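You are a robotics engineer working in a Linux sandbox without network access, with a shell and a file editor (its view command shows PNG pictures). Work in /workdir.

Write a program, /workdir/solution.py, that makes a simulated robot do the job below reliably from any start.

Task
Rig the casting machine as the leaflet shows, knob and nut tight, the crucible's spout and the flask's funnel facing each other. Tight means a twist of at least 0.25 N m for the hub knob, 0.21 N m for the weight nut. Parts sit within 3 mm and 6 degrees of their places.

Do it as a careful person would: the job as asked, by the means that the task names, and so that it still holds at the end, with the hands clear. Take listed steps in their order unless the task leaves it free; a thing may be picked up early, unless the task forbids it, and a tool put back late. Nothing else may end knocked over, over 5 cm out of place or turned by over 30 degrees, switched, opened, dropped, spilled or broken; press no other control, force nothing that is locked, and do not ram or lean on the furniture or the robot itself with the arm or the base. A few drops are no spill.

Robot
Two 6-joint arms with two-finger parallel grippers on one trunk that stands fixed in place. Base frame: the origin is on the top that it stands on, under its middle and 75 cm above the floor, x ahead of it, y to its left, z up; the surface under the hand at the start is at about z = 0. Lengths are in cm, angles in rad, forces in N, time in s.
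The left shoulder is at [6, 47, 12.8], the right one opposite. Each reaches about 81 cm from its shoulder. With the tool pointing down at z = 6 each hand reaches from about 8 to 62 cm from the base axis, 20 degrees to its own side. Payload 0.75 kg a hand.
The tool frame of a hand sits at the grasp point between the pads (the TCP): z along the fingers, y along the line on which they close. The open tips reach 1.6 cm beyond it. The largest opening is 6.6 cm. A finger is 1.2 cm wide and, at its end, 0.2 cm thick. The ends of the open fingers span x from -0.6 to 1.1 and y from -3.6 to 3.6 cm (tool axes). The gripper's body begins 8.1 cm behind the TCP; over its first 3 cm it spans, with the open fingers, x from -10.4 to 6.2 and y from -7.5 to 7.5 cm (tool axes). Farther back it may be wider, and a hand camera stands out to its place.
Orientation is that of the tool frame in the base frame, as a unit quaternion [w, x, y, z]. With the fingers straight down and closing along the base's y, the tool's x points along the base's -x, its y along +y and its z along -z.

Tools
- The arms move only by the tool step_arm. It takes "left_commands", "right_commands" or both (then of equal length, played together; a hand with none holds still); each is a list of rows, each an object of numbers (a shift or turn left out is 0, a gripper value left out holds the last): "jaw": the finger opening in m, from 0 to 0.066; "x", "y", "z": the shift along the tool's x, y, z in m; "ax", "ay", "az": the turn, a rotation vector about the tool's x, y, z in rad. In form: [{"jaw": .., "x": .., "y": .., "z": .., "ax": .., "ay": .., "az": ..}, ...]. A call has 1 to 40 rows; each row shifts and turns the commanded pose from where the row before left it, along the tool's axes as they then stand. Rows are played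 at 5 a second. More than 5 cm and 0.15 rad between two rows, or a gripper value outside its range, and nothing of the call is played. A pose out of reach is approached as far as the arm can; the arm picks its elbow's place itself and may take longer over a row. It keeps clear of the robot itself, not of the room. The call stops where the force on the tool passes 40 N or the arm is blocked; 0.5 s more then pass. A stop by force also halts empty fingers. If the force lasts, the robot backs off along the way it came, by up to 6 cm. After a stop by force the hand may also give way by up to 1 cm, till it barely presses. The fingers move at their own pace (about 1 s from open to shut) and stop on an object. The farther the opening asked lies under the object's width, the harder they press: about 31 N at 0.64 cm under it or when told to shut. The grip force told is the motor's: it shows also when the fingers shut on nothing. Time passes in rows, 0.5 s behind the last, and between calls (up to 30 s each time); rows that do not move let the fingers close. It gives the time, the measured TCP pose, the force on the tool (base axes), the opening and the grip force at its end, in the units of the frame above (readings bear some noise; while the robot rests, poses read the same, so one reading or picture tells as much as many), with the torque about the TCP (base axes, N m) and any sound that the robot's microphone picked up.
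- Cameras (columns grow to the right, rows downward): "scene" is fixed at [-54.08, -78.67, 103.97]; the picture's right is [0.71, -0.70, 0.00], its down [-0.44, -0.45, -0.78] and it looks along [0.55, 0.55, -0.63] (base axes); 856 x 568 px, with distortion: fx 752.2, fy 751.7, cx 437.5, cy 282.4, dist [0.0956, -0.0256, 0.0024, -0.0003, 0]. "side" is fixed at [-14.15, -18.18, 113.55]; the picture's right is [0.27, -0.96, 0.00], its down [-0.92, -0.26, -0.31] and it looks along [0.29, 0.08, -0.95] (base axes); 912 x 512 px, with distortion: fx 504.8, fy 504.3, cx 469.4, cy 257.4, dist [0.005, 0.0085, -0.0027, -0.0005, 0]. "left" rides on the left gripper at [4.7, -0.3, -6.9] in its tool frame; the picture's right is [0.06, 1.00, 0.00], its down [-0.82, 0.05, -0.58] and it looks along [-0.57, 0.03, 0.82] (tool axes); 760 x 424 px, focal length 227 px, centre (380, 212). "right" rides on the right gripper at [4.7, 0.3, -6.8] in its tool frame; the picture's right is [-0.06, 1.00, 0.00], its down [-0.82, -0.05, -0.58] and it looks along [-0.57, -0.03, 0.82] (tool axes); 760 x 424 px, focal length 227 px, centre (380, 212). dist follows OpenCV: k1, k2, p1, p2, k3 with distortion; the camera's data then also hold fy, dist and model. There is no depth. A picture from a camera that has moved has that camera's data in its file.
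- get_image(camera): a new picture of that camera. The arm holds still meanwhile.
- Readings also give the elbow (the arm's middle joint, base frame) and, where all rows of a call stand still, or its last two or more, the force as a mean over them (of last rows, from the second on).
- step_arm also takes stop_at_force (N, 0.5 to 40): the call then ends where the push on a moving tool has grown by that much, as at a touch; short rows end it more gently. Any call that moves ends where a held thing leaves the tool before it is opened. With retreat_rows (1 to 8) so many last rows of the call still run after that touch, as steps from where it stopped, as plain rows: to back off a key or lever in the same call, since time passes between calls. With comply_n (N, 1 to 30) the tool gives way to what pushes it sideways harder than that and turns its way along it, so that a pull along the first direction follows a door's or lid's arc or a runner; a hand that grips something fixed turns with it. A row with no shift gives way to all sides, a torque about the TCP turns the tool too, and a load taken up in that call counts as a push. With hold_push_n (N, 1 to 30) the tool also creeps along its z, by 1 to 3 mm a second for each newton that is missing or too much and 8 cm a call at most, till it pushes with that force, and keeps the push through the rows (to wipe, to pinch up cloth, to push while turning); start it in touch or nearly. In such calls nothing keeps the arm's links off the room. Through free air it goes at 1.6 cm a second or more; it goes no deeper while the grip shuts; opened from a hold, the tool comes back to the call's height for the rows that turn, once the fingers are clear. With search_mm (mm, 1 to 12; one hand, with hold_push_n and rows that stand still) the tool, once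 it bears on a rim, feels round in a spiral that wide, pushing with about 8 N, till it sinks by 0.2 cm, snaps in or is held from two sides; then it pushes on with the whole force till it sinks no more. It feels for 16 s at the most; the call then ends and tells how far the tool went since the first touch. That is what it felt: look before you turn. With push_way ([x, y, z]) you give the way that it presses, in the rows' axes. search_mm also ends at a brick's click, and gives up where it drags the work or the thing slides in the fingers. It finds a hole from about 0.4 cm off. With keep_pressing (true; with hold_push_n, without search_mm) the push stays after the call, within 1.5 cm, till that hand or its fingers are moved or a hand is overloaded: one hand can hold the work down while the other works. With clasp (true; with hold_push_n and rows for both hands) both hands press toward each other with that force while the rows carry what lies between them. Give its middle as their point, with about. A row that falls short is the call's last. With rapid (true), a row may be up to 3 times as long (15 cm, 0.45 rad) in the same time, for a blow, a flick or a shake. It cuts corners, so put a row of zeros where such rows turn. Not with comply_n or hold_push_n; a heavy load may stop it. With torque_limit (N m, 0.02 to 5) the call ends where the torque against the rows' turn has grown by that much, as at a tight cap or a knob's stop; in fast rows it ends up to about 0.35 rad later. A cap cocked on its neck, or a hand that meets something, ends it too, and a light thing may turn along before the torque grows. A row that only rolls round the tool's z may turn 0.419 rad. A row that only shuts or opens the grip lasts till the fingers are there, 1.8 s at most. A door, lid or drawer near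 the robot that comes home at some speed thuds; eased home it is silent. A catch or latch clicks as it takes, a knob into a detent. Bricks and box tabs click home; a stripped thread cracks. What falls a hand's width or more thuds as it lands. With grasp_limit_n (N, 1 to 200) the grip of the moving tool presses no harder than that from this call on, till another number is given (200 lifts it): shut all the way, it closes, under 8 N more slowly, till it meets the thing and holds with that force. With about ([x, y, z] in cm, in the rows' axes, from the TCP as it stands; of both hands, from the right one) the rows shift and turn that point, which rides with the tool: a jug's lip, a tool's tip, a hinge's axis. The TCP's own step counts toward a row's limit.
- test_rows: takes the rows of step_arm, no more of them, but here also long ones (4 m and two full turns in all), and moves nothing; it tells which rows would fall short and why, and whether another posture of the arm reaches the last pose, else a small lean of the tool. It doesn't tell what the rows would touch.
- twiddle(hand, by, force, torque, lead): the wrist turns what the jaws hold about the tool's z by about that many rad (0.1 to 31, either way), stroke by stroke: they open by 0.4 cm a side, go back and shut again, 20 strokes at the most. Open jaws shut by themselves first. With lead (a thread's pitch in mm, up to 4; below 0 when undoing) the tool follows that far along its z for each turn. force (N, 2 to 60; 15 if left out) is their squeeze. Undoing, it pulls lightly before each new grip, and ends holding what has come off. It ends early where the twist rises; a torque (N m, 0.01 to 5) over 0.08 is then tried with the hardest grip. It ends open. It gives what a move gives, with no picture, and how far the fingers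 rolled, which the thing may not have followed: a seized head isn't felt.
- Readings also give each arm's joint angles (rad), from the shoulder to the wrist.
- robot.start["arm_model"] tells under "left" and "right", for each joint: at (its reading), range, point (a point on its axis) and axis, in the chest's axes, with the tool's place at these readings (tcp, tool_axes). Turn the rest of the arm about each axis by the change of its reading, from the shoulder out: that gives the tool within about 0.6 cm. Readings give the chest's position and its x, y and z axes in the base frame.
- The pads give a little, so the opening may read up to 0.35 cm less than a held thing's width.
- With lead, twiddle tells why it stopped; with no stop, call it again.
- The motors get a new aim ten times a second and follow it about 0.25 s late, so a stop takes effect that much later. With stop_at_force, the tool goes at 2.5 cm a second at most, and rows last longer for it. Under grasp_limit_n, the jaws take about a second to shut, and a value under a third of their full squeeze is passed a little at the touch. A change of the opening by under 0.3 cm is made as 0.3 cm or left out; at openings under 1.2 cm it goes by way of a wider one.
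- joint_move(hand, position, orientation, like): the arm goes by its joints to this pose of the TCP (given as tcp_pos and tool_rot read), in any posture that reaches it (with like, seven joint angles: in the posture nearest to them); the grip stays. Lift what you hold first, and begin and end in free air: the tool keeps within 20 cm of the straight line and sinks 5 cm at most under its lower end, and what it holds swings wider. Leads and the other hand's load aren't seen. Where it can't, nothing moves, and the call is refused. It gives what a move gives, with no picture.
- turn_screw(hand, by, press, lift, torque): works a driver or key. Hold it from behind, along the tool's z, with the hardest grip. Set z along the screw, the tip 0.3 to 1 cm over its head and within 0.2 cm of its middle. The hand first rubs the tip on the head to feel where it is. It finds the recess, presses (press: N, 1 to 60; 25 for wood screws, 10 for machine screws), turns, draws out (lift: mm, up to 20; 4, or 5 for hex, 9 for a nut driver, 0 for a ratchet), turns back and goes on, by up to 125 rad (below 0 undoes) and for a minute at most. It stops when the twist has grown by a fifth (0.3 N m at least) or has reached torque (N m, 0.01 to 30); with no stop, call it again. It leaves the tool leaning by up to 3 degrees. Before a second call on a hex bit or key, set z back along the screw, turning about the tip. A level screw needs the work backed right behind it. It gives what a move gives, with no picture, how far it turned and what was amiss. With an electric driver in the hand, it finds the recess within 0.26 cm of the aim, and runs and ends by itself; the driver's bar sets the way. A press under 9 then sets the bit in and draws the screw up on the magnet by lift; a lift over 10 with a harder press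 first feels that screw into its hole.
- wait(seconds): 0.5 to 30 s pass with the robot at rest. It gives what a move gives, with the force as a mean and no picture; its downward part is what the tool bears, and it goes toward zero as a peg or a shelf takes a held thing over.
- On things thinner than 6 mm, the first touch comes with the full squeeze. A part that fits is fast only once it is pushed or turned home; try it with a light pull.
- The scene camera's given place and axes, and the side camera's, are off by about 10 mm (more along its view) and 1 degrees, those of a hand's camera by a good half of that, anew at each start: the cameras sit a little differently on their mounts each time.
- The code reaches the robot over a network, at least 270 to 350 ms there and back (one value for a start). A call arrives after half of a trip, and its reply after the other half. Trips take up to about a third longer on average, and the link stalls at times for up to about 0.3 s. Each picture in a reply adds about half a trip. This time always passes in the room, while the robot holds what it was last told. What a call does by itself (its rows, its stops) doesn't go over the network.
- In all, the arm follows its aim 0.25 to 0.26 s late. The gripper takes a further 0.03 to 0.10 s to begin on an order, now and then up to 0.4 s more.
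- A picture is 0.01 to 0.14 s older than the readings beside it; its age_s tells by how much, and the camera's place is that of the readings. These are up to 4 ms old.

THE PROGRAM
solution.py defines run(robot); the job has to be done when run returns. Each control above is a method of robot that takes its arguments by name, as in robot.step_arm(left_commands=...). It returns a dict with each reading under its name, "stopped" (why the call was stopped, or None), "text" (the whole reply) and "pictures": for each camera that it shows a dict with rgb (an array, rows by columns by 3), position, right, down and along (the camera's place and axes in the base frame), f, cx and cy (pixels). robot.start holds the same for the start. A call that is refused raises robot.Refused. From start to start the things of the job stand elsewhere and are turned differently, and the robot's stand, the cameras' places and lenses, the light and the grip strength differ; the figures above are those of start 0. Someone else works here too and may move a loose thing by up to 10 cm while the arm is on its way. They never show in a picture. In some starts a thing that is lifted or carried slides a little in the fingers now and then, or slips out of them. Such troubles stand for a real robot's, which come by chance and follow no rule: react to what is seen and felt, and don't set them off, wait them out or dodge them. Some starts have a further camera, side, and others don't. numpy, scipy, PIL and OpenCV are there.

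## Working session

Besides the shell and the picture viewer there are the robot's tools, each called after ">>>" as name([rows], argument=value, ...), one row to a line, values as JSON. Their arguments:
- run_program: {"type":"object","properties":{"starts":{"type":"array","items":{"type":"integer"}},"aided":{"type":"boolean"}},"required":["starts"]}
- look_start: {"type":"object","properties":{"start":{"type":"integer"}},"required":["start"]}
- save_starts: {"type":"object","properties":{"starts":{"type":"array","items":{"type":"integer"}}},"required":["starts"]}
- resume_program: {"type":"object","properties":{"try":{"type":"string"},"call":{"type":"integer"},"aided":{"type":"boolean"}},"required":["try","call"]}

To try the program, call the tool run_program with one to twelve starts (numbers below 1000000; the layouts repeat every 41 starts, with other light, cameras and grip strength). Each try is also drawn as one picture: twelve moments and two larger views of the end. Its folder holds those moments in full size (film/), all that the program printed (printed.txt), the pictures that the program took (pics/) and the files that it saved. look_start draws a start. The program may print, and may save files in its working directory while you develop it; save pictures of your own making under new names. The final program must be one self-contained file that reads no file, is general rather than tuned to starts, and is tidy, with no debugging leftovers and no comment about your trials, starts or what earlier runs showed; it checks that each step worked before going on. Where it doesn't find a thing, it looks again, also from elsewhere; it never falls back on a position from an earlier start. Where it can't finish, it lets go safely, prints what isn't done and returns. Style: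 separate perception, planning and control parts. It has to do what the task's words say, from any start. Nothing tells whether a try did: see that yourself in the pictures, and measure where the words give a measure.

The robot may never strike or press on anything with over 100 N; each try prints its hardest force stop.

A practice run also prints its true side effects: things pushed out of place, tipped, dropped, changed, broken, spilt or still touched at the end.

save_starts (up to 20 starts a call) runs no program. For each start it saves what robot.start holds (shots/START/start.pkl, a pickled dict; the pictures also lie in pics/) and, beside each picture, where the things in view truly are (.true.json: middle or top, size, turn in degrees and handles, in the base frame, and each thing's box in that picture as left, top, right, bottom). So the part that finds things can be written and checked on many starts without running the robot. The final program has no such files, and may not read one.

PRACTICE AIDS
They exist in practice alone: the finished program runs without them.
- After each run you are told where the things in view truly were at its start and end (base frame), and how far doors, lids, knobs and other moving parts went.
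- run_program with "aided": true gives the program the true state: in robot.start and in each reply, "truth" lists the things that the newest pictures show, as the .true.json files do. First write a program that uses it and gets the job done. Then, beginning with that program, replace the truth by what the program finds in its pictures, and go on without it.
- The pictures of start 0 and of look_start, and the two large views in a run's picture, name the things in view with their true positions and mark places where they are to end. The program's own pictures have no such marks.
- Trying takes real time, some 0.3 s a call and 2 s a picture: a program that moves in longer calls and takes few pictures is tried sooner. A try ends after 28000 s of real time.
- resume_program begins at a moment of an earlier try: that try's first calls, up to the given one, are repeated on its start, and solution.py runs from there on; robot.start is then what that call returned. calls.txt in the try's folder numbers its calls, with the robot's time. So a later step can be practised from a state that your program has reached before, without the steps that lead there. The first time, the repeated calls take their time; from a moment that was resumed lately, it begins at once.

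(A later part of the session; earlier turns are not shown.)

```bash
cd /workdir && cat src/q_hand.py
```

```text
class Hand(Arm):
    """What one arm does with the parts.

    load is the thing that it holds, hold that thing's pose in the tool's frame, and aloft tells that nothing else bears it.
    """

    SWEEP = 2.65

    def __init__(self, robot, side):
        super().__init__(robot, side)
        self.scene, self.load, self.hold, self.hold_known, self.aloft = None, None, None, False, False
        self.sign, self.parked = (1 if side == "left" else -1), False

    def look(self):
        """Takes a shot, and finds in it how the load lies in the fingers."""
        shot = Shot(self.picture(), self.eye, self.q, round(self.gap, 1))
        if self.load:
            self.check_grip()
            holds = [self.hold] if self.hold_known else [self.hold, GRIPS[self.load.kind].squared(self.hold)]
            fit = fit_held(self.scene, self.load, shot, holds, self.hold_known)
            if fit.support < 0.35:
                raise Trouble("the %s does not show in the fingers" % self.load.kind.name)
            self.hold, self.hold_known, self.load.pose = fit.pose, True, shot.tool @ fit.pose
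            shot.blockers.append((self.load.shape, inverse(self.eye.mount) @ self.hold))
        self.scene.watch(shot)
        return shot

    def check_grip(self):
        if not -0.9 < self.gap - GRIPS[self.load.kind].width < 0.55:
            raise Trouble("the fingers do not hold the %s squarely" % self.load.kind.name)

    def grip(self, squeeze=200):
        if self.send([], 0.0, 2, grasp_limit_n=squeeze):
            raise Trouble("the %s fingers were held up" % self.side)

    def open(self, gap):
        self.send([], gap, 2)

    def travel(self, goal, gap=None):
        """Goes to a pose by a way that keeps clear of everything known."""
        load = (self.load.shape, self.hold) if self.load else None
        poses = route(self.kin, self.tool, goal, self.scene.obstacles([self.load]), max(self.gap, gap or 0), load)
        if poses is None:
            raise Trouble("the %s arm has no free way" % self.side)
        self.parked = False
        self.follow(self.joints_along(poses), gap)

    def park(self):
        if not self.parked:
            self.travel(tool_pose([28, 45 * self.sign, 30], 0), self.OPEN)
            self.parked = True

    def withdraw(self, by):
        self.retreat(-self.tool[:3, 2], by, 1.2)

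    def pick(self, thing, way, rise):
        """Looks at a thing twice on the way down to it, takes it and lifts it; tells whether it was there."""
        grip = GRIPS[thing.kind]

        def grasp(back=0.0):
            return backed(thing.pose @ grip.poses[way], back)

        self.travel(pulled_in(self.kin, grasp(grip.standoff + 5), grasp(grip.standoff)), grip.opening)
        if not fit_loose(self.scene, thing, self.look(), 0.8):
            return False
        self.approach(grasp(grip.standoff), grasp(grip.standoff + 1))
        if not fit_loose(self.scene, thing, self.look(), 0.3):
            return False
        free = self.force
        self.approach(grasp(), grasp(grip.standoff))
        D("at grasp", mmdeg(difference(self.tool, grasp())), state(self))
        if (inverse(self.tool) @ grasp())[2, 3] > 0.55 or np.linalg.norm(self.force - free) > 13:
            raise Trouble("the fingers do not get down to the %s" % thing.kind.name)
        self.load, self.hold, self.hold_known = thing, inverse(self.tool) @ thing.pose, False
        self.hold[1, 3] -= apply(self.hold, grip.at)[1]
        self.grip(grip.squeeze)
        D("closed", state(self))
        self.check_grip()
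        if rise:
            self.lift(rise)
        self.look()
        return True

    def lift(self, by):
        self.aloft = True
        self.retreat(Z, by, 0.7)

    def carry(self, where):
        """The tool's pose that has the load at where."""
        return where @ inverse(self.hold)

    def press(self, start, farthest, force=3.5):
        """Goes down from a pose, in short stages, until it meets a force."""
        free = self.force[2]
        for stage in np.array_split(np.arange(0.1, farthest + 0.1, 0.1), max(1, round(farthest / 0.35))):
            self.follow(self.joints_along([lifted(start, -gone) for gone in stage]), rest=3, touching=True)
            behind = stage[-1] - start[2, 3] + self.tool[2, 3]
            D("  press %.2f behind %.2f" % (stage[-1], behind), mmdeg(difference(self.tool, start)), state(self))
            if behind > 0.9 or behind > 0.15 and self.force[2] - free > force:
                return

    def steer(self, goal, force, guided=False):
        """Lowers the load to a point by the shoulder, in steps so small that no joint trembles; tells whether it met a force.

        Unless something guides the load, the wrist keeps it over that point.
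        """
        free, slack = self.force[2], (self.tool @ self.hold)[2, 3] - goal[2] + 0.8
        for count in range(60):
            tool, jacobian = self.kin.forward(self.q)
            lever = tool[:3, :3] @ self.hold[:3, 3]
            miss = (goal - tool[:3, 3] - lever) * [not guided, not guided, 1]
            D("  steer", np.round(10 * miss, 1), state(self))
            if miss[2] > -0.02 or self.force[2] - free > force or slack < 0:
                break
            if miss[2] < -0.55:
                self.trim()
            down = 0.1 * (np.linalg.norm(miss[:2]) < 0.04 + 0.001 * count or miss[2] > -0.3)
            change, slack = np.zeros(6), slack - down
            change[[1, 3, 4]] = np.linalg.solve((carried(lever) @ jacobian)[:3, [1, 3, 4]],
                                                np.r_[np.clip(0.6 * miss[:2], -0.08, 0.08), -down])
            self.push([self.aim + change / 2, self.aim + change])
        return miss[2] <= -0.02

    def let_go(self):
        grip, self.load.pose, self.load, self.aloft = GRIPS[self.load.kind], self.tool @ self.hold, None, False
        self.relax()
        self.open(max(grip.opening, self.gap + 0.8))
        self.withdraw(grip.standoff + 1.5)

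    def abandon(self):
        """Lowers the load onto whatever is under it, and lets go."""
        with contextlib.suppress(Trouble):
            self.press(self.tool, self.tool[2, 3])
        with contextlib.suppress(Trouble):
            self.let_go()

    def set_down(self, where):
        """Stands the load on the table."""
        self.travel(self.carry(lifted(where, 2.0)))
        with contextlib.suppress(Trouble):
            self.look()
        self.approach(self.carry(lifted(where, 0.8)), self.carry(lifted(where, 1.6)))
        self.press(self.tool, self.tool[2, 3] - self.carry(where)[2, 3] + 0.7, force=3.0)
        self.let_go()

    def sight(self, shaky=False):
        """Takes a shot and finds the machine in it."""
        shot = self.look()
        if not fit_machine(self.scene, shot, shaky):
            raise Trouble("the machine does not show")
        return shot

    def enter(self, step, target):
        """Brings the load over its place by eye, and lowers it until it is guided; target() gives that place."""
        def over(height):
            return lifted(target(), step.entry + height)

        for height in (1.2, 0.65, 0.65, 0.65):
            goal = self.carry(over(height))
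            self.approach(goal, self.kin.forward(self.dipped(self.kin.solve(goal, self.q), -0.7))[0])
            self.sight()
            miss = difference(over(0.6), self.load.pose) * [1, 1, 1, 1, 1, step.period > 0]
            D("hover", mmdeg(miss), state(self))
            if np.all(abs(miss) < [0.25, 0.25, 0.35, 0.015, 0.015, 0.015]):
                break
        if self.steer(over(-0.4)[:3, 3], 2.5):
            D("touched", mmdeg(difference(self.tool @ self.hold, over(0))), state(self))
            self.shake()
            self.steer(over(-0.4)[:3, 3], 1.5, guided=True)
        self.sight()
        D("entered", mmdeg(difference(self.load.pose, over(0))), state(self))
        return self.load.pose[2, 3] < over(-0.15)[2, 3] and angle_between(self.load.pose[:3, 2], target()[:3, 2]) < 0.1

    def wobble(self, place, lean, way):
        """Rocks the load round its axis while bearing down on it ever more, until it sinks."""
        free, depth = self.force[2], 0.0
        for phases in np.split(np.arange(1, 97) * np.pi / 12, 12):
            depths = depth + np.linspace(0, 0.08, 9)[1:] * (self.force[2] - free < 4.5)
            leans = lean * np.minimum(phases, 1)[:, None] * np.c_[np.cos(phases), way * np.sin(phases)]
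            poses = [self.carry(nudged(place, np.r_[0, 0, -down, tipping, 0])) for tipping, down in zip(leans, depths)]
            self.follow(self.joints_along(poses), rest=1, touching=True)
            depth = depths[-1]
            D("  wobble %.2f" % depth, mmdeg(difference(self.tool @ self.hold, place)), state(self))
            if place[2, 3] - (self.tool @ self.hold)[2, 3] > 0.25:
                return

    def seat(self, step, target):
        """Slides the load down to its place, rocking it where it sticks; a threaded one goes as far as its thread."""
        def upright():
            place = target() @ pose(rotation=turn(-step.nose * Y))
            return pose([*place[:2, 3], self.load.pose[2, 3]], place[:3, :3])

        if np.linalg.norm(difference(self.load.pose, upright())[3:]) > 0.05:
            self.move(self.carry(upright()), touching=True)
        for attempt in range(5):
            if attempt:
                self.wobble(upright(), step.rock * (0.9 + 0.1 * attempt), (-1) ** attempt)
                self.sight()
            self.press(self.carry(upright()), self.load.pose[2, 3] - target()[2, 3] + 0.7)
            self.sight()
            D("lowered", mmdeg(difference(self.load.pose, target())), state(self))
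            height, lean = self.load.pose[2, 3] - target()[2, 3], angle_between(self.load.pose[:3, 2], target()[:3, 2])
            if height < step.entry - 0.25 if step.twist else height < 0.25 and lean < step.lean:
                return
        raise Trouble("the %s sticks on its way down" % step.kind.name)

    def centre(self, play, target):
        """Moves the load within the play that it has at its place, by eye, until it is in the middle."""
        def off(where):
            return difference(inverse(target()) @ where, np.eye(4)) @ play / (play @ play)

        for _ in range(3):
            miss = off(self.load.pose)
            D("centre %.2f" % miss, mmdeg(difference(self.load.pose, target())), state(self))
            if abs(miss) < 0.08:
                return
            self.relax()
            start = self.tool @ self.hold
            for lead in np.arange(0.1, abs(miss) + 0.8, 0.1):
                where = target() @ nudged(inverse(target()) @ start, -np.sign(miss) * lead * play)
                self.follow(self.joints_along([self.carry(where)]), rest=3, touching=True)
                D("  lead %.1f %.2f" % (lead, off(self.tool @ self.hold) - off(start)), state(self))
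                if np.sign(miss) * (off(start) - off(self.tool @ self.hold)) > abs(miss) - 0.05:
                    break
            self.sight()

    def mount(self, step, target):
        """Brings the load to its place, or on down if it has entered already, and lets go of it there."""
        if self.aloft:
            over = self.carry(lifted(target() @ pose(-step.short * X), step.entry + 2.0))
            self.travel(pulled_in(self.kin, lifted(over, 1.0), over))
        self.sight()
        for _ in range(5):
            if not self.aloft or self.enter(step, target):
                break
            self.lift(target()[2, 3] + step.entry + 1.5 - self.load.pose[2, 3])
            self.sight()
        else:
            raise Trouble("the %s does not go onto its place" % step.kind.name)
        self.aloft = False
        self.seat(step, target)
        if step.play is not None:
            self.centre(step.play, target)
        if step.twist:
            self.screw(step, target)
        self.let_go()

    def rolling(self, axis, angle, pace, sink=0.0):
        """The postures in which the tool turns clockwise about a body's z axis, pace a row, and sinks along it."""
        shares = np.linspace(0, 1, int(abs(angle) / pace) + 2)[1:]
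        return self.joints_along([axis @ pose(-s * sink * Z, turn(-s * angle * Z)) @ inverse(axis) @ self.tool for s in shares])

    def regrip(self, step, target, roll):
        """Lets go of a threaded part, rolls the wrist back to an angle, and takes the part anew by eye."""
        part, grip, self.load = self.load, GRIPS[step.kind], None

        def grasp():
            place = lifted(target(), max(part.pose[2, 3] - target()[2, 3], 0.0)) @ grip.poses[0, 0]
            yaw = heading(self.tool[:3, 0]) - heading(place[:3, 0])
            return target() @ pose(rotation=turn(yaw * Z)) @ inverse(target()) @ place

        self.open(grip.opening + 0.3)
        self.move(backed(grasp(), 0.3), step=0.5, rest=3)
        self.follow(self.rolling(target(), self.roll - roll, 0.12))
        shot = self.sight(shaky=True)
        if not fit_mounted(self.scene, part, [shot], lifted(target(), part.pose[2, 3] - target()[2, 3])):
            raise Trouble("the %s does not show on its thread" % step.kind.name)
        self.approach(grasp(), backed(grasp(), 0.6))
        D("regrip height %.2f" % (part.pose[2, 3] - target()[2, 3]), mmdeg(difference(self.tool, grasp())))
        self.load, self.hold = part, inverse(self.tool) @ part.pose
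        self.grip()
        self.check_grip()

    def twist(self, target, angle, pace, torque):
        """Turns a threaded part on by an angle; tells whether its torque grew by so much on the way."""
        postures = self.rolling(target(), angle, pace, THREAD * angle)
        stop = self.send(list(self.aims_for(postures)), rest=0, torque_limit=torque)
        D("twist", state(self), stop, mmdeg(difference(self.tool, self.kin.forward(postures[-1])[0])))
        if stop and "torque" not in stop:
            raise Trouble("the %s arm was held up (%s)" % (self.side, stop))
        return bool(stop)

    def screw(self, step, target):
        """Runs a threaded part down its thread stroke by stroke, and tightens it."""
        for _ in range(20):
            roll = self.roll
            met = self.twist(target, roll + self.SWEEP, 0.12, 0.12)
            self.load.pose = lifted(self.load.pose, -THREAD * (roll - self.roll))
            seated = met and self.load.pose[2, 3] - target()[2, 3] < 0.2
            self.regrip(step, target, np.clip(self.roll + 0.5, -1, 2.0) if seated else self.SWEEP)
            if seated:
                break
        else:
            raise Trouble("the %s does not run down its thread" % step.kind.name)
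        for margin in (0.1, 0.1, 0.07, 0.05, 0.03, 0.03):
            if self.twist(target, 0.6, 0.03, step.twist + margin):
                return
            self.regrip(step, target, np.clip(self.roll + 0.5, -1, 2.0))
        raise Trouble("the %s does not get tight" % step.kind.name)
```

```bash
cd /workdir && cat src/r_job.py src/p_arm.py
```

```text
# ======================================================================================
# The job
# ======================================================================================

SURVEY = [(33, 22, 24, 0, 0), (35, 26, 23, 0, 0.45), (30, 10, 23, -90, 0.1), (30, 30, 24, -80, -0.1),
          (25, 12, 24, -170, 0.0), (17, 20, 23, -175, 0.3), (31, 30, 24, 90, 0.0), (32, 46, 24, 85, 0.25)]
ANY_LEVEL = [1.0, 4.0, 6.5, 9.0, 11.5]
PATIENCE = 12


class Job:
    """Surveys the table, and then works through the leaflet's steps."""

    def __init__(self, robot):
        self.hands = [Hand(robot, side) for side in ("left", "right")]
        self.scene = Scene([hand.eye for hand in self.hands])
        self.planner, self.vantages = Planner(self.scene), collections.deque(maxlen=8)
        for hand in self.hands:
            hand.scene = self.scene

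    def take(self, arm):
        """Gives one hand the room."""
        self.hands[1 - arm].park()
        return self.hands[arm]

    def scan(self, hand, shift):
        """Takes shots of one side of the table, and learns from them how the hand's camera sits and what the table looks like."""
        pictures = []
        for x, y, z, yaw, nod in SURVEY:
            with contextlib.suppress(Trouble):
                position = np.add([x, y, z], shift) * [1, hand.sign, 1]
                hand.travel(tool_pose(position, hand.sign * np.radians(yaw)) @ pose(rotation=turn(-nod * Y)), hand.OPEN)
            pictures.append((hand.picture(), hand.q))
        hand.eye.find_mount([picture for picture, _ in pictures], hand.gap)
        shots = [Shot(picture, hand.eye, q, hand.OPEN) for picture, q in pictures]
        hand.eye.find_table_tint(shots)
        return shots

    def survey(self):
        scene, shots = self.scene, self.scene.survey
        for shift in ((0, 0, 0), (2, 5, -2)):
            shots[:] = [shot for arm in (0, 1) for shot in self.scan(self.take(arm), shift)]
            if scene.find_base(shots):
                break
        else:
            raise Trouble("the machine's base does not show")
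        scene.find_top(shots)
        for attempt in range(3):
            if not scene.find_parts(shots, scene.missing(), SLIGHT, TOPPLED if attempt else []) and attempt:
                break
            scene.refine(shots)
        scene.find_clutter(scene.things)
        D("missing", [kind.name for kind in scene.missing()])
        for kind in scene.missing():
            self.attempt(self.search, kind)

    def views_of(self, point, count, thing=None, toward=None):
        """Takes shots of a point, or of a thing there, from several sides; those that were tried lately come last."""
        def vantage(tool):
            return np.r_[(tool @ hand.eye.mount)[:3, 3], point]

        obstacles, bodies, taken = self.scene.obstacles(), self.scene.bodies([thing]), []
        options = [viewpoints(hand.eye, point, obstacles, bodies, toward) for hand in self.hands]
        arm = max((0, 1), key=lambda i: min(len(options[i]), 60) + 5 * (not self.hands[i].parked))
        hand = self.take(arm)
        for tool in sorted(options[arm], key=lambda tool: any(np.linalg.norm(vantage(tool) - old) < 3 for old in self.vantages)):
            if len(taken) < count and all(np.linalg.norm(vantage(tool) - other) > 7 for other in taken):
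                taken.append(vantage(tool))
                self.vantages.append(vantage(tool))
                hand.travel(tool, hand.OPEN)
                yield hand.look()

    def search(self, kind, around=None):
        """Looks for a missing thing from nearby, until it is found and shows from other sides too."""
        scene, shots = self.scene, []
        place = self.planner.target(self.planner.pending(kind)[0])
        hunches = [(apply(place, kind.core) + 1.2 * Z, heading(place[:3, 0]))]
        for point in self.planner.search_points(kind, around):
            shots = shots[-9:] + list(self.views_of(point + 4 * Z * (kind is BAR), 3))
            near, within = best_views(shots, point, 5), np.linalg.norm(Plan.SPOTS - point[:2], axis=2) < 25
            for levels in ((), ANY_LEVEL) if near else ():
                found = scene.find_parts(near, [kind], SLIGHT + [np.pi], TOPPLED + [2.0, 2.5], within, levels,
                                         hunches if levels and within[Plan.cells(place[:3, 3])] else ())
                found = list(filter(self.verify, found))
                D("search", kind.name, point, [(thing.pose[:3, 3], "%.2f" % tilt(thing.pose), TRUTH(thing)) for thing in found])
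                if found:
                    return scene.find_clutter(found)

    def verify(self, thing):
        """Whether a thing shows from most sides where it is believed to be; it is forgotten if not."""
        votes = [fit_loose(self.scene, thing, shot, 0.8) for shot in self.views_of(thing.core, 3, thing)]
        shown = 2 * sum(votes) > len(votes)
        if not shown:
            self.scene.things.remove(thing)
        return shown

    def tell_ends(self, flask):
        """Finds a flask's funnel, if its ends can be seen where it lies; tells whether it is still there."""
        for shot in self.views_of(flask.core, 4, flask, flask.pose[:3, 0]):
            if not fit_loose(self.scene, flask, shot, 0.8):
                return False
            find_funnel(self.scene, flask, shot)
            if flask.ends_known:
                break
        return True

    def lose(self, thing):
        D("lost", thing.kind.name)
        self.scene.things.remove(thing)
        self.search(thing.kind, thing.core)

    def confirm(self, step, thing, shots=()):
        """Whether a thing shows at a step's place, in one of the shots or else in new ones; if it shows nowhere, it is sought."""
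        scene, shown = self.scene, False
        toward = thing.pose[:3, 0] if thing.kind is FLASK and step not in scene.mounted else None
        for shot in itertools.chain(shots if toward is None else (), self.views_of(thing.core, 3, thing, toward)):
            if fit_machine(scene, shot, shaky=True) and fit_mounted(scene, thing, [shot], self.planner.place_for(step, thing)):
                shown = True
                if toward is not None:
                    find_funnel(scene, thing, shot)
                D("placed", step.kind.name, mmdeg(self.planner.offset(step, thing.pose)), TRUTH(thing))
                if thing.ends_known and self.planner.seated(step, thing.pose):
                    return True
        scene.mounted.pop(step, None)
        if not shown:
            self.lose(thing)
        return False

    def inspect(self):
        """Makes sure that the uppermost parts are still at their places, unless a thread holds them."""
        for step in self.planner.uppermost():
            if not step.twist:
                self.confirm(step, self.scene.mounted[step])

    def set_down(self, hand, spot):
        """Has a hand stand its load on the table; one that is left leaning is sought where it comes to rest."""
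        thing = hand.load
        self.planner.relays[thing.kind] += 1
        self.planner.shunned.append(spot[:3, 3])
        hand.set_down(spot)
        self.planner.shunned.pop()
        if tilt(spot) > 0.1:
            self.lose(thing)

    def carry_out(self, move, step):
        hand, thing = self.take(move.arm), move.thing
        guided = move.spot is None and self.planner.guided(step, thing.pose)
        if not hand.pick(thing, move.way, 0 if guided else self.planner.rise(thing)):
            self.lose(thing)
        elif move.spot is not None:
            self.set_down(hand, move.spot)
        else:
            hand.mount(step, functools.partial(self.planner.target, step, move.angle))
            if self.confirm(step, thing, [hand.look()]):
                self.scene.mounted[step] = thing

    def advance(self, step):
        """Does the next thing on the way to a step."""
        scene = self.scene
        if not scene.loose(step.kind):
            return self.search(step.kind)
        for thing in scene.loose(step.kind):
            if not (thing.ends_known or self.tell_ends(thing)):
                return self.lose(thing)
            if not step.twist and self.planner.seated(step, thing.pose) and self.confirm(step, thing):
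                scene.mounted[step] = thing
                return
        move = self.planner.choose(step)
        D("=====", step.kind.name, ":", move.thing.kind.name, "cost %.1f" % move.cost, move.choice, move.angle, None if move.spot is None else move.spot[:3, 3], move.thing.pose[:3, 3], "tilt %.2f" % tilt(move.thing.pose))
        if move.cost > 70:
            if self.verify(move.thing):
                raise Trouble("the %s cannot be reached" % move.thing.kind.name)
            return
        try:
            self.carry_out(move, step)
        except Trouble:
            self.planner.note_setback(move)
            raise

    def recover(self):
        """Gets the hands free and clear after a trouble: a load is set down, and one that fell is sought."""
        for arm, hand in enumerate(self.hands):
            thing = hand.load
            if thing:
                hand.relax()
                thing.pose = hand.tool @ hand.hold
                if not hand.aloft:
                    hand.let_go()
                elif hand.gap > 0.5:
                    hand.lift(self.planner.rise(thing) - 2)
                    self.set_down(hand, self.planner.resting_place(arm, thing, hand.hold))
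                else:
                    hand.let_go()
                    self.lose(thing)
                    self.inspect()
            elif not hand.parked:
                hand.withdraw(4)

    def attempt(self, action, *arguments):
        """Does something, and recovers from the troubles that it meets."""
        for _ in range(4):
            try:
                return action(*arguments)
            except Trouble as trouble:
                print("Trouble:", trouble)
                D("TROUBLE", trouble, [state(hand) for hand in self.hands])
                action, arguments = self.recover, ()

    def work(self):
        self.survey()
        tries = collections.Counter()
        while self.planner.pending():
            step = self.planner.pending()[0]
            tries[step] += 1
            if tries[step] > PATIENCE:
                break
            self.attempt(self.advance, step)
            for hand in self.hands:
                if hand.load:
                    hand.abandon()
            if not self.planner.pending():
                self.attempt(self.inspect)

    def finish(self):
        """Lets go of what is still held, and takes the hands out of the way."""
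        for hand in self.hands:
            if hand.load:
                hand.abandon()
            self.attempt(hand.park)
        pending = self.planner.pending()
        print("Not mounted: " + ", ".join(step.kind.name for step in pending) if pending else "The machine is rigged.")


def main(robot):
    job = Job(robot)
    try:
        job.work()
    except Exception as trouble:
        print("Trouble:", trouble)
        D("Error", traceback.format_exc())
    job.finish()


# ======================================================================================
# Control
# ======================================================================================

class Trouble(Exception):
    """Something did not go as planned."""


class Arm:
    """Moves one arm, making up for the sag and the friction of its soft joints.

    Each joint trails its motor's aim by an amount that depends on the way it last moved, so
    the aim is led by that amount.
    """

    OPEN, PLAY, RUN_UP = 6.6, 0.001, 0.007

    def __init__(self, robot, side):
        self.robot, self.side = robot, side
        self.model = Kinematics(robot.start, side)
        self.read(robot.start)
        self.ways = np.zeros(6)
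        self.aim = self.q + self.lead(self.q)
        picture = robot.start["pictures"][side]
        axes = Rotation.from_matrix(np.column_stack([picture[key] for key in ("right", "down", "along")])).as_matrix()
        self.eye = Eye(self.model, inverse(self.model.forward(self.q)[0]) @ pose(picture["position"], axes))

    @property
    def kin(self):
        return self.eye.kin

    @property
    def tool(self):
        return self.kin.forward(self.q)[0]

    @property
    def roll(self):
        """How far the wrist is rolled; it falls as the tool turns clockwise."""
        return self.model.wrist_angles(self.model.forward(self.q)[0])[1]

    def picture(self):
        return self.robot.get_image(camera=self.side)["pictures"][self.side]

    def read(self, reply):
        """Notes the readings; the joints read coarsely, so the tool's position serves to refine them."""
        self.reply = reply
        q = np.array(reply[self.side + "_joint angles"])[Kinematics.JOINTS]
        tool, slopes = self.model.forward(q)
        slopes, rest = slopes[:3], reply[self.side + "_tcp_pos"] - tool[:3, 3]
        self.q = q + slopes.T @ np.linalg.solve(slopes @ slopes.T + 80 * np.eye(3), rest)
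        self.gap = reply[self.side + "_finger_gap"]
        self.force = np.array(reply.get(self.side + "_mean force", reply[self.side + "_contact_force"]))

    def lead(self, q, ways=None):
        """How far each motor's aim leads its joint, if that last turned a way (1 or -1)."""
        load = np.clip(q[1] + 0.15, -0.3, 0.6)
        sag = np.array([0, -13 - 11 * load, -7, 0, -3, 0])
        return 1e-3 * (sag + (self.ways if ways is None else ways) * np.array([4.5, 7 + 8 * load, 7, 2.2, 2.0, 6.0]))

    def joints_along(self, poses):
        if self.kin.leeway(np.array(poses)).min() < min(0, self.kin.leeway(self.tool)) - 0.5:
            raise Trouble("the %s arm does not reach that far" % self.side)
        return list(itertools.accumulate(poses, lambda q, t: self.kin.solve(t, q), initial=self.q))[1:]

    def aims_for(self, postures):
        """The aims that lead the joints through the postures; notes the way that each joint last turns in them."""
        mark = self.aim - self.lead(self.q)
        for q in postures:
            self.ways = np.where((abs(q - mark) > self.PLAY) & ((q - mark) * self.ways <= 0), np.sign(q - mark), self.ways)
            mark = np.where((q - mark) * self.ways > 0, q, mark)
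            yield q + self.lead(q)

    @staticmethod
    def rows(step):
        """A step in the tool's frame as rows that are short enough."""
        shift, rotvec = step[:3, 3], rotvec_of(step)
        count = int(max(np.linalg.norm(shift) / 4.8, np.linalg.norm(rotvec) / 0.148)) + 1
        return [dict(zip(("x", "y", "z", "ax", "ay", "az"),
                         map(float, np.r_[turn(-rotvec * i / count) @ shift / 100, rotvec] / count)))
                for i in range(count)]

    def send(self, aims, gap=None, rest=4, **options):
        """Gives the motors their aims one after the other; tells why that ended early, if it did."""
        aims = [self.aim, *aims]
        poses = [self.model.forward(aim)[0] for aim in aims]
        rows = [row for a, b in zip(poses, poses[1:]) for row in self.rows(inverse(a) @ b)] or [{}]
        if gap is not None:
            rows[0]["jaw"] = float(min(gap, self.OPEN)) / 100
        rows = [row or {"x": 0.0} for row in rows + [{}] * rest]
        for first in range(0, len(rows), 40):
            try:
                self.read(self.robot.step_arm(**{self.side + "_commands": rows[first:first + 40]}, **options))
            except self.robot.Refused as refusal:
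                return str(refusal)
            if self.reply["stopped"] or "out of reach" in self.reply["text"]:
                self.aim, self.ways = self.q, np.zeros(6)
                return self.reply["stopped"] or "out of reach"
        self.aim = aims[-1]
        return ""

    def follow(self, postures, gap=None, rest=4, touching=False):
        """Leads the joints through the postures; if they end in free air, that tells where the motors aim."""
        stop = self.send(list(self.aims_for(postures)), gap, rest)
        if stop:
            raise Trouble("the %s arm was held up (%s)" % (self.side, stop))
        if not touching:
            self.aim = self.q + self.lead(self.q)

    def trim(self):
        """In free air, no aim lies farther from its joint than friction explains."""
        self.aim = np.clip(self.aim, *(self.q + self.lead(self.q, way) for way in (-1.4, 1.4)))

    def relax(self):
        """Aims the motors at where the joints are, so that the tool pushes no more."""
        self.ways = np.zeros(6)
        self.send([self.q + self.lead(self.q)], rest=2)

    def move(self, goal, step=3.0, **options):
        """Moves the tool along a straight line, at step cm a row."""
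        self.follow(self.joints_along(self.kin.path(self.tool, goal, step, 0.105)), **options)

    def retreat(self, way, by, step):
        """Moves the tool a way by a distance, or as far as the arm's reach allows."""
        for distance in np.arange(by, 0, -0.5):
            goal = shifted(self.tool, distance * way)
            if self.kin.leeway(goal) > min(0, self.kin.leeway(self.tool)):
                return self.move(goal, step)

    def approach(self, goal, start, **options):
        """Comes to goal slowly by way of start, so that each joint arrives from the same side every time."""
        first = self.joints_along(self.kin.path(self.tool, start, 1.5, 0.105))
        last = self.kin.solve(goal, first[-1])
        swept = last - first[-1]
        ways = np.where(swept < -self.PLAY / 2, -1, 1)
        extra = ways * shortfall(ways * swept, self.RUN_UP)
        count = int(np.linalg.norm(goal[:3, 3] - start[:3, 3]) / 0.8) + 3
        shares = 1 - np.linspace(1, 0, count + 1) ** 1.5
        line = self.joints_along([nudged(start, s * difference(goal, start)) for s in shares])
        self.follow(first[:-1] + [line[0] - extra] + [q - (1 - s) * extra for q, s in zip(line, shares)], **options)

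    def push(self, aims, rest=2):
        """Sends aims as they are."""
        stop = self.send(aims, rest=rest)
        if stop:
            raise Trouble("the %s arm was held up (%s)" % (self.side, stop))

    def shake(self):
        """Swings the tool a little to and fro in several directions, by the wrist alone."""
        roll, nod = 0.012 * np.eye(6)[3] / np.sin(self.kin.wrist_angles(self.tool)[0]), 0.012 * np.eye(6)[4]
        self.push([self.aim + share * way for way in (nod, roll, 0.7 * (nod + roll), 0.7 * (nod - roll))
                   for share in (0.5, 1, 0.5, 0, -0.5, -1, -0.5, 0)])

    def dipped(self, q, depth):
        """The posture in which the shoulder alone has lowered the tool by depth."""
        return q - np.eye(6)[1] * depth / self.kin.forward(q)[1][2, 1]
```

```bash
cd /workdir && cat sm.sh lg.sh; ls runs | tail -10; grep -n "" runs/042_start123/log.txt | awk -F: '$1>0' | tail -70 | cut -c1-220
```

```text
#!/bin/bash
# short summary of a run's logs
for d in /workdir/runs/$1_start*; do echo "== $(basename $d): $(grep -c ===== $d/log.txt) moves, $(grep -c 'search ' $d/log.txt) searches, $(grep -c entered $d/log.txt) entries, $(grep -c ' lowered' $d/log.txt) lowerings"; grep -E "TROUBLE|lost|missing \['|Error" $d/log.txt | sed "s/\['gap.*//; s/(stopped in row.*hand): /(/; s/; the commanded.*//" | tr '\n' '|' | cut -c1-600; echo; done
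#!/bin/bash
# lg.sh RUN [pattern] : short log
grep -v -E "travel|route|  spout|  wobble|  held|  machine|  press|  steer|  loose|  mounted|  funnel|closed|at grasp|^ +(File|try|~|\^)|^    " runs/$1/log.txt | sed -E 's/ +/ /g; s/\[ /[/g; s/stopped in row ([0-9]+).*asked[^[]*/TORQUE(\1) /' | cut -c1-${2:-150}
041_start119
041_start120
042_start121
042_start123
042_start124
042_start125
042_start126
042_start127
042_start128
042_start129
807:[824] route 0.00 5 [11.04 -5.68  9.55]
808:[826]   loose cradle sup 0.82 cov 0.93 n 234 [-0.3 -1.1 -1.   0.2 -0.2  0. ]
809:[826] route 0.00 15 [  5.72 -22.59   9.55]
810:[828]   loose cradle sup 0.85 cov 0.99 n 280 [ 0.9  1.7  1.6  0.1 -0.   0.1]
811:[828] TROUBLE the cradle cannot be reached ['gap 6.58/0 F [-0.2 -0.3 -1. ] Tz 0.03 j5 0.05', 'gap 6.45/0 F [ 0.5  1.3 -0.7] Tz 0.01 j5 0.90']
812:[829] ===== cradle : cradle cost 1000.0 (1, 0, 0) 3.141592653589793 None [-1.57 -8.98  0.  ] tilt 0.01
813:[829] route 0.00 5 [  5.28 -19.1    6.51]
814:[831]   loose cradle sup 0.86 cov 0.99 n 361 [ 0.   0.1 -0.6 -0.   0.2 -0.1]
815:[831] route 0.00 4 [  4.61 -18.92  14.02]
816:[833]   loose cradle sup 0.85 cov 0.99 n 290 [-0.3 -0.6  0.6 -0.2 -0.   0.1]
817:[833] route 0.00 14 [13.82 -9.33  9.62]
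818:[835]   loose cradle sup 0.87 cov 0.99 n 241 [-0.8 -1.2 -1.2  0.1 -0.  -0.3]
819:[835] TROUBLE the cradle cannot be reached ['gap 6.58/0 F [-0.2 -0.3 -1. ] Tz 0.03 j5 0.05', 'gap 6.45/0 F [-1.2 -2.2  0.1] Tz -0.06 j5 0.66']
820:[836] ===== cradle : cradle cost 1000.0 (1, 0, 0) 3.141592653589793 None [-1.68 -9.15 -0.11] tilt 0.01
821:[836] route 0.00 19 [  6.32 -13.77   6.39]
822:[838]   loose cradle sup 0.86 cov 0.99 n 336 [0.5 1.6 0.4 0.  0.2 0.2]
823:[838] route 0.00 7 [  6.58 -11.36  13.9 ]
824:[840]   loose cradle sup 0.87 cov 0.99 n 271 [ 0.2 -1.   0.7  0.2  0.1 -0.3]
825:[840] route 0.00 5 [  8.96 -20.28   9.5 ]
826:[842]   loose cradle sup 0.86 cov 0.99 n 288 [-0.3  1.1 -0.9 -0.1 -0.1  0.2]
827:[842] TROUBLE the cradle cannot be reached ['gap 6.58/0 F [-0.2 -0.3 -1. ] Tz 0.03 j5 0.05', 'gap 6.45/0 F [-0.1  0.2  0.6] Tz 0.00 j5 0.81']
828:[843] ===== cradle : cradle cost 1000.0 (1, 0, 0) 3.141592653589793 None [-1.65 -8.98 -0.09] tilt 0.01
829:[843] route 0.00 11 [  6.37 -15.11   9.53]
830:[845]   loose cradle sup 0.87 cov 0.99 n 361 [-0.1 -0.4  0.3 -0.3  0.  -0.1]
831:[845] route 0.00 14 [  2.36 -20.53   6.41]
832:[847]   loose cradle sup 0.82 cov 1.00 n 364 [ 0.9  0.6  0.9  0.1 -0.3 -0. ]
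833:[847] route 0.00 7 [ 8.36 -7.67  9.53]
834:[849]   loose cradle sup 0.87 cov 0.99 n 299 [-0.9 -1.  -1.1 -0.1  0.4 -0.1]
835:[849] TROUBLE the cradle cannot be reached ['gap 6.58/0 F [-0.2 -0.3 -1. ] Tz 0.03 j5 0.05', 'gap 6.45/0 F [-0.1 -1.7  0.1] Tz 0.06 j5 1.78']
836:[850] ===== cradle : cradle cost 1000.0 (1, 0, 0) 3.141592653589793 None [-1.65 -9.06 -0.08] tilt 0.01
837:[850] route 0.00 11 [  5.21 -19.17   6.42]
838:[852]   loose cradle sup 0.86 cov 1.00 n 366 [ 0.4  1.   0.6  0.1 -0.2  0.3]
839:[852] route 0.00 10 [11.06 -5.65  9.53]
840:[854]   loose cradle sup 0.80 cov 0.97 n 232 [-0.3 -1.5 -0.8 -0.2 -0.1 -0.1]
841:[854] route 0.00 5 [  8.68 -14.57  13.93]
842:[856]   loose cradle sup 0.86 cov 0.99 n 285 [-0.3  0.9  0.5 -0.1  0.1 -0.1]
843:[856] TROUBLE the cradle cannot be reached ['gap 6.58/0 F [-0.2 -0.3 -1. ] Tz 0.03 j5 0.05', 'gap 6.45/0 F [0.7 1.6 0.1] Tz 0.07 j5 0.95']
844:[857] ===== cradle : cradle cost 1000.0 (1, 0, 0) 3.141592653589793 None [-1.68 -9.02 -0.05] tilt 0.01
845:[857] route 0.00 14 [  6.33 -13.64   6.45]
846:[859]   loose cradle sup 0.87 cov 0.99 n 337 [ 0.5  0.4 -0.1  0.2  0.1  0.1]
847:[859] route 0.00 7 [  4.51 -18.96  13.96]
848:[861]   loose cradle sup 0.83 cov 0.99 n 289 [ 0.2 -0.6  0.5 -0.1 -0.1  0.1]
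849:[861] route 0.00 7 [  5.72 -22.52   9.56]
850:[863]   loose cradle sup 0.84 cov 1.00 n 286 [ 0.3  0.5 -0.   0.1 -0.2  0.1]
851:[863] TROUBLE the cradle cannot be reached ['gap 6.58/0 F [-0.2 -0.3 -1. ] Tz 0.03 j5 0.05', 'gap 6.45/0 F [0.2 0.4 0.4] Tz 0.01 j5 0.90']
852:[864] ===== cradle : cradle cost 1000.0 (1, 0, 0) 3.141592653589793 None [-1.57 -8.99 -0.02] tilt 0.01
853:[864] route 0.00 14 [  6.44 -15.12   9.61]
854:[866]   loose cradle sup 0.87 cov 0.99 n 362 [-0.8 -0.6 -0.3 -0.3  0.1 -0.2]
855:[866] route 0.00 10 [  9.06 -20.12   9.6 ]
856:[868]   loose cradle sup 0.86 cov 1.00 n 288 [ 0.5  0.7 -0.5  0.2  0.1  0. ]
857:[868] route 0.00 14 [13.82 -9.34  9.6 ]
858:[870]   loose cradle sup 0.86 cov 0.96 n 241 [-0.4 -1.3 -0.4  0.1 -0.2 -0.2]
859:[870] TROUBLE the cradle cannot be reached ['gap 6.58/0 F [-0.2 -0.3 -1. ] Tz 0.03 j5 0.05', 'gap 6.45/0 F [-1.2 -2.5  0.1] Tz -0.05 j5 0.66']
860:[871] ===== cradle : cradle cost 1000.0 (1, 0, 0) 3.141592653589793 None [-1.65 -9.11 -0.14] tilt 0.01
861:[871] route 0.00 23 [  4.89 -15.64   6.37]
862:[873]   loose cradle sup 0.88 cov 1.00 n 340 [ 0.4  1.5  1.4 -0.   0.2  0.3]
863:[873] route 0.00 4 [ 8.36 -7.8   9.49]
864:[875]   loose cradle sup 0.88 cov 0.98 n 296 [-0.7 -1.4 -0.8 -0.1  0.2 -0.3]
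865:[875] route 0.00 4 [  5.76 -13.38  13.88]
866:[877]   loose cradle sup 0.84 cov 0.99 n 274 [ 0.5  0.3  0.6 -0.2 -0.2  0.3]
867:[877] TROUBLE the cradle cannot be reached ['gap 6.58/0 F [-0.2 -0.3 -1. ] Tz 0.03 j5 0.05', 'gap 6.45/0 F [ 0.4  1.6 -0.1] Tz 0.01 j5 1.64']
868:[878] ===== cradle : cradle cost 1000.0 (1, 0, 0) 3.141592653589793 None [-1.62 -9.06 -0.02] tilt 0.01
869:[878] route 0.00 5 [  6.38 -13.68   6.49]
870:[880]   loose cradle sup 0.87 cov 0.98 n 335 [-0.1  0.8 -0.3  0.3  0.1 -0. ]
871:[880] route 0.00 4 [  2.38 -20.61   6.49]
872:[882]   loose cradle sup 0.82 cov 1.00 n 359 [ 0.6  0.3  0.5 -0.  -0.3 -0.1]
873:[882] route 0.00 15 [11.09 -5.66  9.6 ]
874:[884]   loose cradle sup 0.81 cov 0.97 n 233 [-0.8 -1.9 -1.3 -0.1 -0.2 -0. ]
875:[884] TROUBLE the cradle cannot be reached ['gap 6.58/0 F [-0.2 -0.3 -1. ] Tz 0.03 j5 0.05', 'gap 6.45/0 F [-1.1 -2.2  0.4] Tz -0.04 j5 0.87']
876:[885] route 0.00 19 [ 28. -45.  30.]
```

```bash
cd /workdir && grep -n "===== cradle" runs/042_start123/log.txt | head -3; sed -n 770,803p runs/042_start123/log.txt | cut -c1-260; ls runs/042_start123 runs/042_start123/film; cat pv.py; cat src/b2_kinematics.py
```

```text
775:[791] ===== cradle : cradle cost 15.5 (1, 8, 13) None [ 20. -26.   0.] [  1.78 -12.19  -0.04] tilt 0.00
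782:[801] ===== cradle : cradle cost 20.7 (1, 24, 13) None [ 20. -26.   0.] [  2.06 -11.84  -0.07] tilt 0.01
796:[815] ===== cradle : cradle cost 1000.0 (1, 0, 0) 3.141592653589793 None [-1.63 -9.08 -0.04] tilt 0.01
[787]   machine 0.74 [(147, 0.64), (192, 0.7)] [ 0.1 -0.2 -0.  -0.1 -0.   0. ] [-0.1 -0.  -0.   0.  -0.   0. ]
[787] lowered [ 0.2  0.3 -0.1  0.1 -0.6 -0.2] gap 4.75/31 F [2.  1.5 3.6] Tz 0.01 j5 2.60
[791]   machine 0.74 [(175, 0.6), (267, 0.61)] [-0.4 -0.3 -0.3 -0.  -0.   0. ] [-0.   0.  -0.   0.1 -0.   0. ]
[791]   mounted carriage cov 0.99 [('0.75', 429, array([ 0.4,  0.4, -0.2, -1.3, -0.6, -0.4])), ('0.75', 429, array([ 0.4,  0.4, -0.1, -1.3, -0.6, -0.4])), ('0.76', 429, array([ 0.4,  0.4, -0.1, -1.3, -0.6, -0.4])), ('0.75', 430, array([ 0.4,  0.4, -0.2, -1.3, 
[791] placed carriage [ 0.4  0.4 -0.2 -1.3 -0.6 -0.4] ('truth', [37.6, -0.6, 8.3], -90.0, 0)
[791] ===== cradle : cradle cost 15.5 (1, 8, 13) None [ 20. -26.   0.] [  1.78 -12.19  -0.04] tilt 0.00
[791] route 0.00 21 [  6.33 -16.77   7.72]
[793]   loose cradle sup 0.92 cov 0.99 n 296 [ 0.4  1.4  0.3  0.   0.1 -0. ]
[795]   loose cradle sup 0.90 cov 0.99 n 394 [ 0.2 -0.1 -0.1 -0.2 -0.  -0. ]
[796] at grasp [ 2.   2.7  1.8  0.8 -0.5  0.3] gap 6.43/0 F [ 1.1 -3.7  9.2] Tz 0.02 j5 0.91
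[797] closed gap 0.00/24 F [ 0.5 -0.   0.9] Tz -0.01 j5 0.90
[797] TROUBLE the fingers do not hold the cradle squarely ['gap 6.58/0 F [-0.2 -0.3 -1. ] Tz 0.03 j5 0.05', 'gap 0.00/24 F [ 0.5 -0.   0.9] Tz -0.01 j5 0.90']
[801] ===== cradle : cradle cost 20.7 (1, 24, 13) None [ 20. -26.   0.] [  2.06 -11.84  -0.07] tilt 0.01
[801] route 0.00 2 [  6.94 -15.45   8.76]
[803]   loose cradle sup 0.13 cov 0.02 n 327 [-3.  -8.5  0.3  0.   0.1  4.9]
[803] lost cradle
[803] route 0.00 12 [  6.29 -11.83  11.66]
[805] route 0.00 4 [  6.29 -19.83  11.66]
[807] route 0.00 8 [ 11.39 -15.69  15.17]
[809] route 0.00 22 [  5.   -15.63   6.65]
[811]   loose cradle sup 0.88 cov 0.99 n 334 [-0.9  1.1 -1.3  0.   0.5  0.2]
[811] route 0.00 29 [ 10.47 -11.41   6.65]
[813]   loose cradle sup 0.78 cov 0.99 n 354 [-0.4 -0.5 -1.   0.2 -0.1 -0.3]
[813] route 0.00 18 [  5.87 -13.37  14.15]
[815]   loose cradle sup 0.83 cov 0.99 n 270 [ 0.3 -0.4  0.4 -0.3  0.1  0.2]
[815] search cradle [  2.06 -11.83   6.  ] [(array([-1.63, -9.08, -0.04]), '0.01', ('truth', [-1.1, -9.3, 1.4], -81.0, 0))]
[815] ===== cradle : cradle cost 1000.0 (1, 0, 0) 3.141592653589793 None [-1.63 -9.08 -0.04] tilt 0.01
[815] route 0.00 4 [  6.38 -13.7    6.46]
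[817]   loose cradle sup 0.87 cov 1.00 n 335 [ 0.2  1.  -0.   0.1  0.1 -0. ]
[817] route 0.00 4 [  2.38 -20.62   6.46]
[819]   loose cradle sup 0.81 cov 0.99 n 362 [ 0.1  0.2  0.8 -0.1 -0.3  0.1]
[819] route 0.00 7 [ 8.38 -7.77  9.58]
[821]   loose cradle sup 0.88 cov 0.99 n 298 [-0.8 -1.2 -1.  -0.1  0.5 -0.3]
[821] TROUBLE the cradle cannot be reached ['gap 6.58/0 F [-0.2 -0.3 -1. ] Tz 0.03 j5 0.05', 'gap 6.45/0 F [-0.4 -1.9 -0.1] Tz 0.02 j5 1.79']
runs/042_start123:
calls.txt
film
film.png
log.txt
pics
printed.txt
record.pkl
solution.py

runs/042_start123/film:
00_0s.png
01_66s.png
02_134s.png
03_225s.png
04_347s.png
05_488s.png
06_745s.png
07_987s.png
08_1217s.png
09_1502s.png
10_1769s.png
11_2099s.png
# ./py pv.py RUN n1 n2 ... : crops of recorded pictures (turned upright)
import sys,pickle,cv2,numpy as np
def recs(run):
    out=[]
    with open('/workdir/runs/%s/record.pkl'%run,'rb') as f:
        while True:
            try: out.append(pickle.load(f))
            except EOFError: return out
if __name__=='__main__':
    R=recs(sys.argv[1]); ims=[]; w=int(sys.argv[2])
    for n in map(int,sys.argv[3:]):
        p=list(R[n][2]['pictures'].values())[0]['rgb'][:,:,::-1]
        h=min(424,int(w*0.8)); y0=int(np.clip(175-h//2,0,424-h))
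        im=p[y0:y0+h,380-w//2:380+w//2][::-1,::-1]; im=cv2.resize(im,(500,int(500*h/w)),interpolation=cv2.INTER_CUBIC)
        cv2.putText(im,str(n),(5,20),0,0.6,(255,255,0),2); ims.append(im)
    while len(ims)%3: ims.append(ims[0]*0)
    cv2.imwrite('/tmp/m.png',np.vstack([np.hstack(ims[i:i+3]) for i in range(0,len(ims),3)]))


class Kinematics:
    """One arm's chain of six turning joints, from the model that the robot gives."""

    JOINTS = [0, 1, 3, 4, 5, 6]
    STRETCH, FOLD, SWING, BEND, ROLL = 59.6, 17.0, (-1.0, 1.333), (0.3, 2.12), 2.93

    def __init__(self, start, side):
        model = start["arm_model"][side]
        chest = pose(start["chest position"], np.array(start["chest axes"]).T)
        self.rest = np.array(model["at"])[self.JOINTS]
        self.points = apply(chest, np.array(model["point"])[self.JOINTS])
        self.axes = unit(np.array(model["axis"])[self.JOINTS] @ chest[:3, :3].T)
        self.tool = chest @ pose(model["tcp"], Rotation.from_matrix(np.array(model["tool_axes"]).T).as_matrix())
        self.shoulder = self.points[1]
        self.upper, self.fore, self.hand = np.linalg.norm(np.diff([*self.points[[1, 2, 4]], self.tool[:3, 3]], axis=0), axis=1)

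    def corrected(self, errors):
        """This chain with six offsets of its joints, a shift and a lean of its foot, and a misplaced tool."""
        foot = nudged(pose(self.shoulder), np.r_[errors[6:11], 0]) @ pose(-self.shoulder)
        true = copy.copy(self)
        true.rest, true.points, true.axes = self.rest - errors[:6], apply(foot, self.points), self.axes @ foot[:3, :3].T
        true.tool = foot @ self.tool @ nudged(np.eye(4), errors[11:])
        true.shoulder = true.points[1]
        return true

    def forward(self, q):
        """The tool's pose and the Jacobian at joint angles q."""
        t = np.eye(4)
        axes, points = [], []
        for axis, point, change in zip(self.axes, self.points, q - self.rest):
            axes.append(t[:3, :3] @ axis)
            points.append(apply(t, point))
            r = turn(axis * change)
            t = t @ pose(point - r @ point, r)
        t = t @ self.tool
        return t, np.vstack([np.cross(axes, t[:3, 3] - np.array(points)).T, np.array(axes).T])

    def solve(self, goal, q):
        """Joint angles for a tool pose, starting from the nearby posture q."""
        q = np.array(q, float)
        for _ in range(25):
            t, jacobian = self.forward(q)
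            error = np.r_[goal[:3, 3] - t[:3, 3], rotvec_of(goal[:3, :3] @ t[:3, :3].T)]
            if np.abs(error).max() < 1e-5:
                break
            q += np.clip(np.linalg.solve(jacobian.T @ jacobian + 1e-6 * np.eye(6), jacobian.T @ error), -0.2, 0.2)
        return q

    def wrist(self, tools):
        return tools[..., :3, 3] - self.hand * tools[..., :3, 2]

    def bearing(self, tool):
        return heading(self.wrist(tool) - self.shoulder)

    @property
    def fences(self):
        """The normals of the two upright planes through the shoulder past which the arm would meet the robot's body."""
        inward = unit(np.cross(self.axes[0], self.points[4] - self.shoulder))
        return np.array([way * turn(self.axes[0] * (limit - self.rest[0])) @ inward for way, limit in zip((1, -1), self.SWING)])

    def wrist_angles(self, tools):
        """How far the hand is bent from the forearm, and how far it is rolled, for an array of poses."""
        to = self.wrist(tools) - self.shoulder
        span, out = np.linalg.norm(to, axis=-1), np.hypot(to[..., 0], to[..., 1])
        cosine = (span ** 2 + self.fore ** 2 - self.upper ** 2) / (2 * span * self.fore)
        slope = np.arctan2(out, to[..., 2]) + np.arccos(np.clip(cosine, -1, 1))
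        forearm = unit(to * [1, 1, 0]) * np.sin(slope)[..., None] + Z * np.cos(slope)[..., None]
        x, y, z = np.moveaxis(np.einsum("...i,...ij->...j", forearm, tools[..., :3, :3]), -1, 0)
        return np.arccos(np.clip(z, -1, 1)), np.arctan2(-y, -x)

    def leeway(self, tools):
        """How far each pose lies inside the arm's reach; a tenth of a radian at the wrist counts as 1 cm."""
        to, (bend, roll) = self.wrist(tools) - self.shoulder, self.wrist_angles(tools)
        return np.min([self.STRETCH - np.linalg.norm(to, axis=-1), np.hypot(to[..., 0], to[..., 1]) - self.FOLD,
                       (to @ self.fences.T).min(axis=-1), 10 * (bend - self.BEND[0]), 10 * (self.BEND[1] - bend),
                       10 * (self.ROLL - abs(roll))], axis=0)

    def roll(self, tool):
        """How far the tool is turned about the vertical from the arm's own plane."""
        wrist_roll = self.wrist_angles(tool)[1]
        return wrist_roll + wrap(yaw_and_lean(tool)[0] - self.bearing(tool) - wrist_roll)

    def path(self, start, goal, step, step_angle):
        """Poses along the straight line, with the wrist rolling the way that its range allows."""
        lean0, lean1 = yaw_and_lean(start)[1], yaw_and_lean(goal)[1]
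        roll0, roll1 = self.roll(start), self.roll(goal)
        swept = abs(roll1 - roll0 + wrap(self.bearing(goal) - self.bearing(start))) + np.linalg.norm(lean1 - lean0)
        count = int(max(1, np.ceil(np.linalg.norm(goal[:3, 3] - start[:3, 3]) / step), np.ceil(swept / step_angle)))
        poses = []
        for s in np.arange(1, count + 1) / count:
            position, lean = (1 - s) * start[:3, 3] + s * goal[:3, 3], (1 - s) * lean0 + s * lean1
            bearing = self.bearing(tool_pose(position, 0, lean))
            poses.append(tool_pose(position, bearing + (1 - s) * roll0 + s * roll1, lean))
        return poses
```

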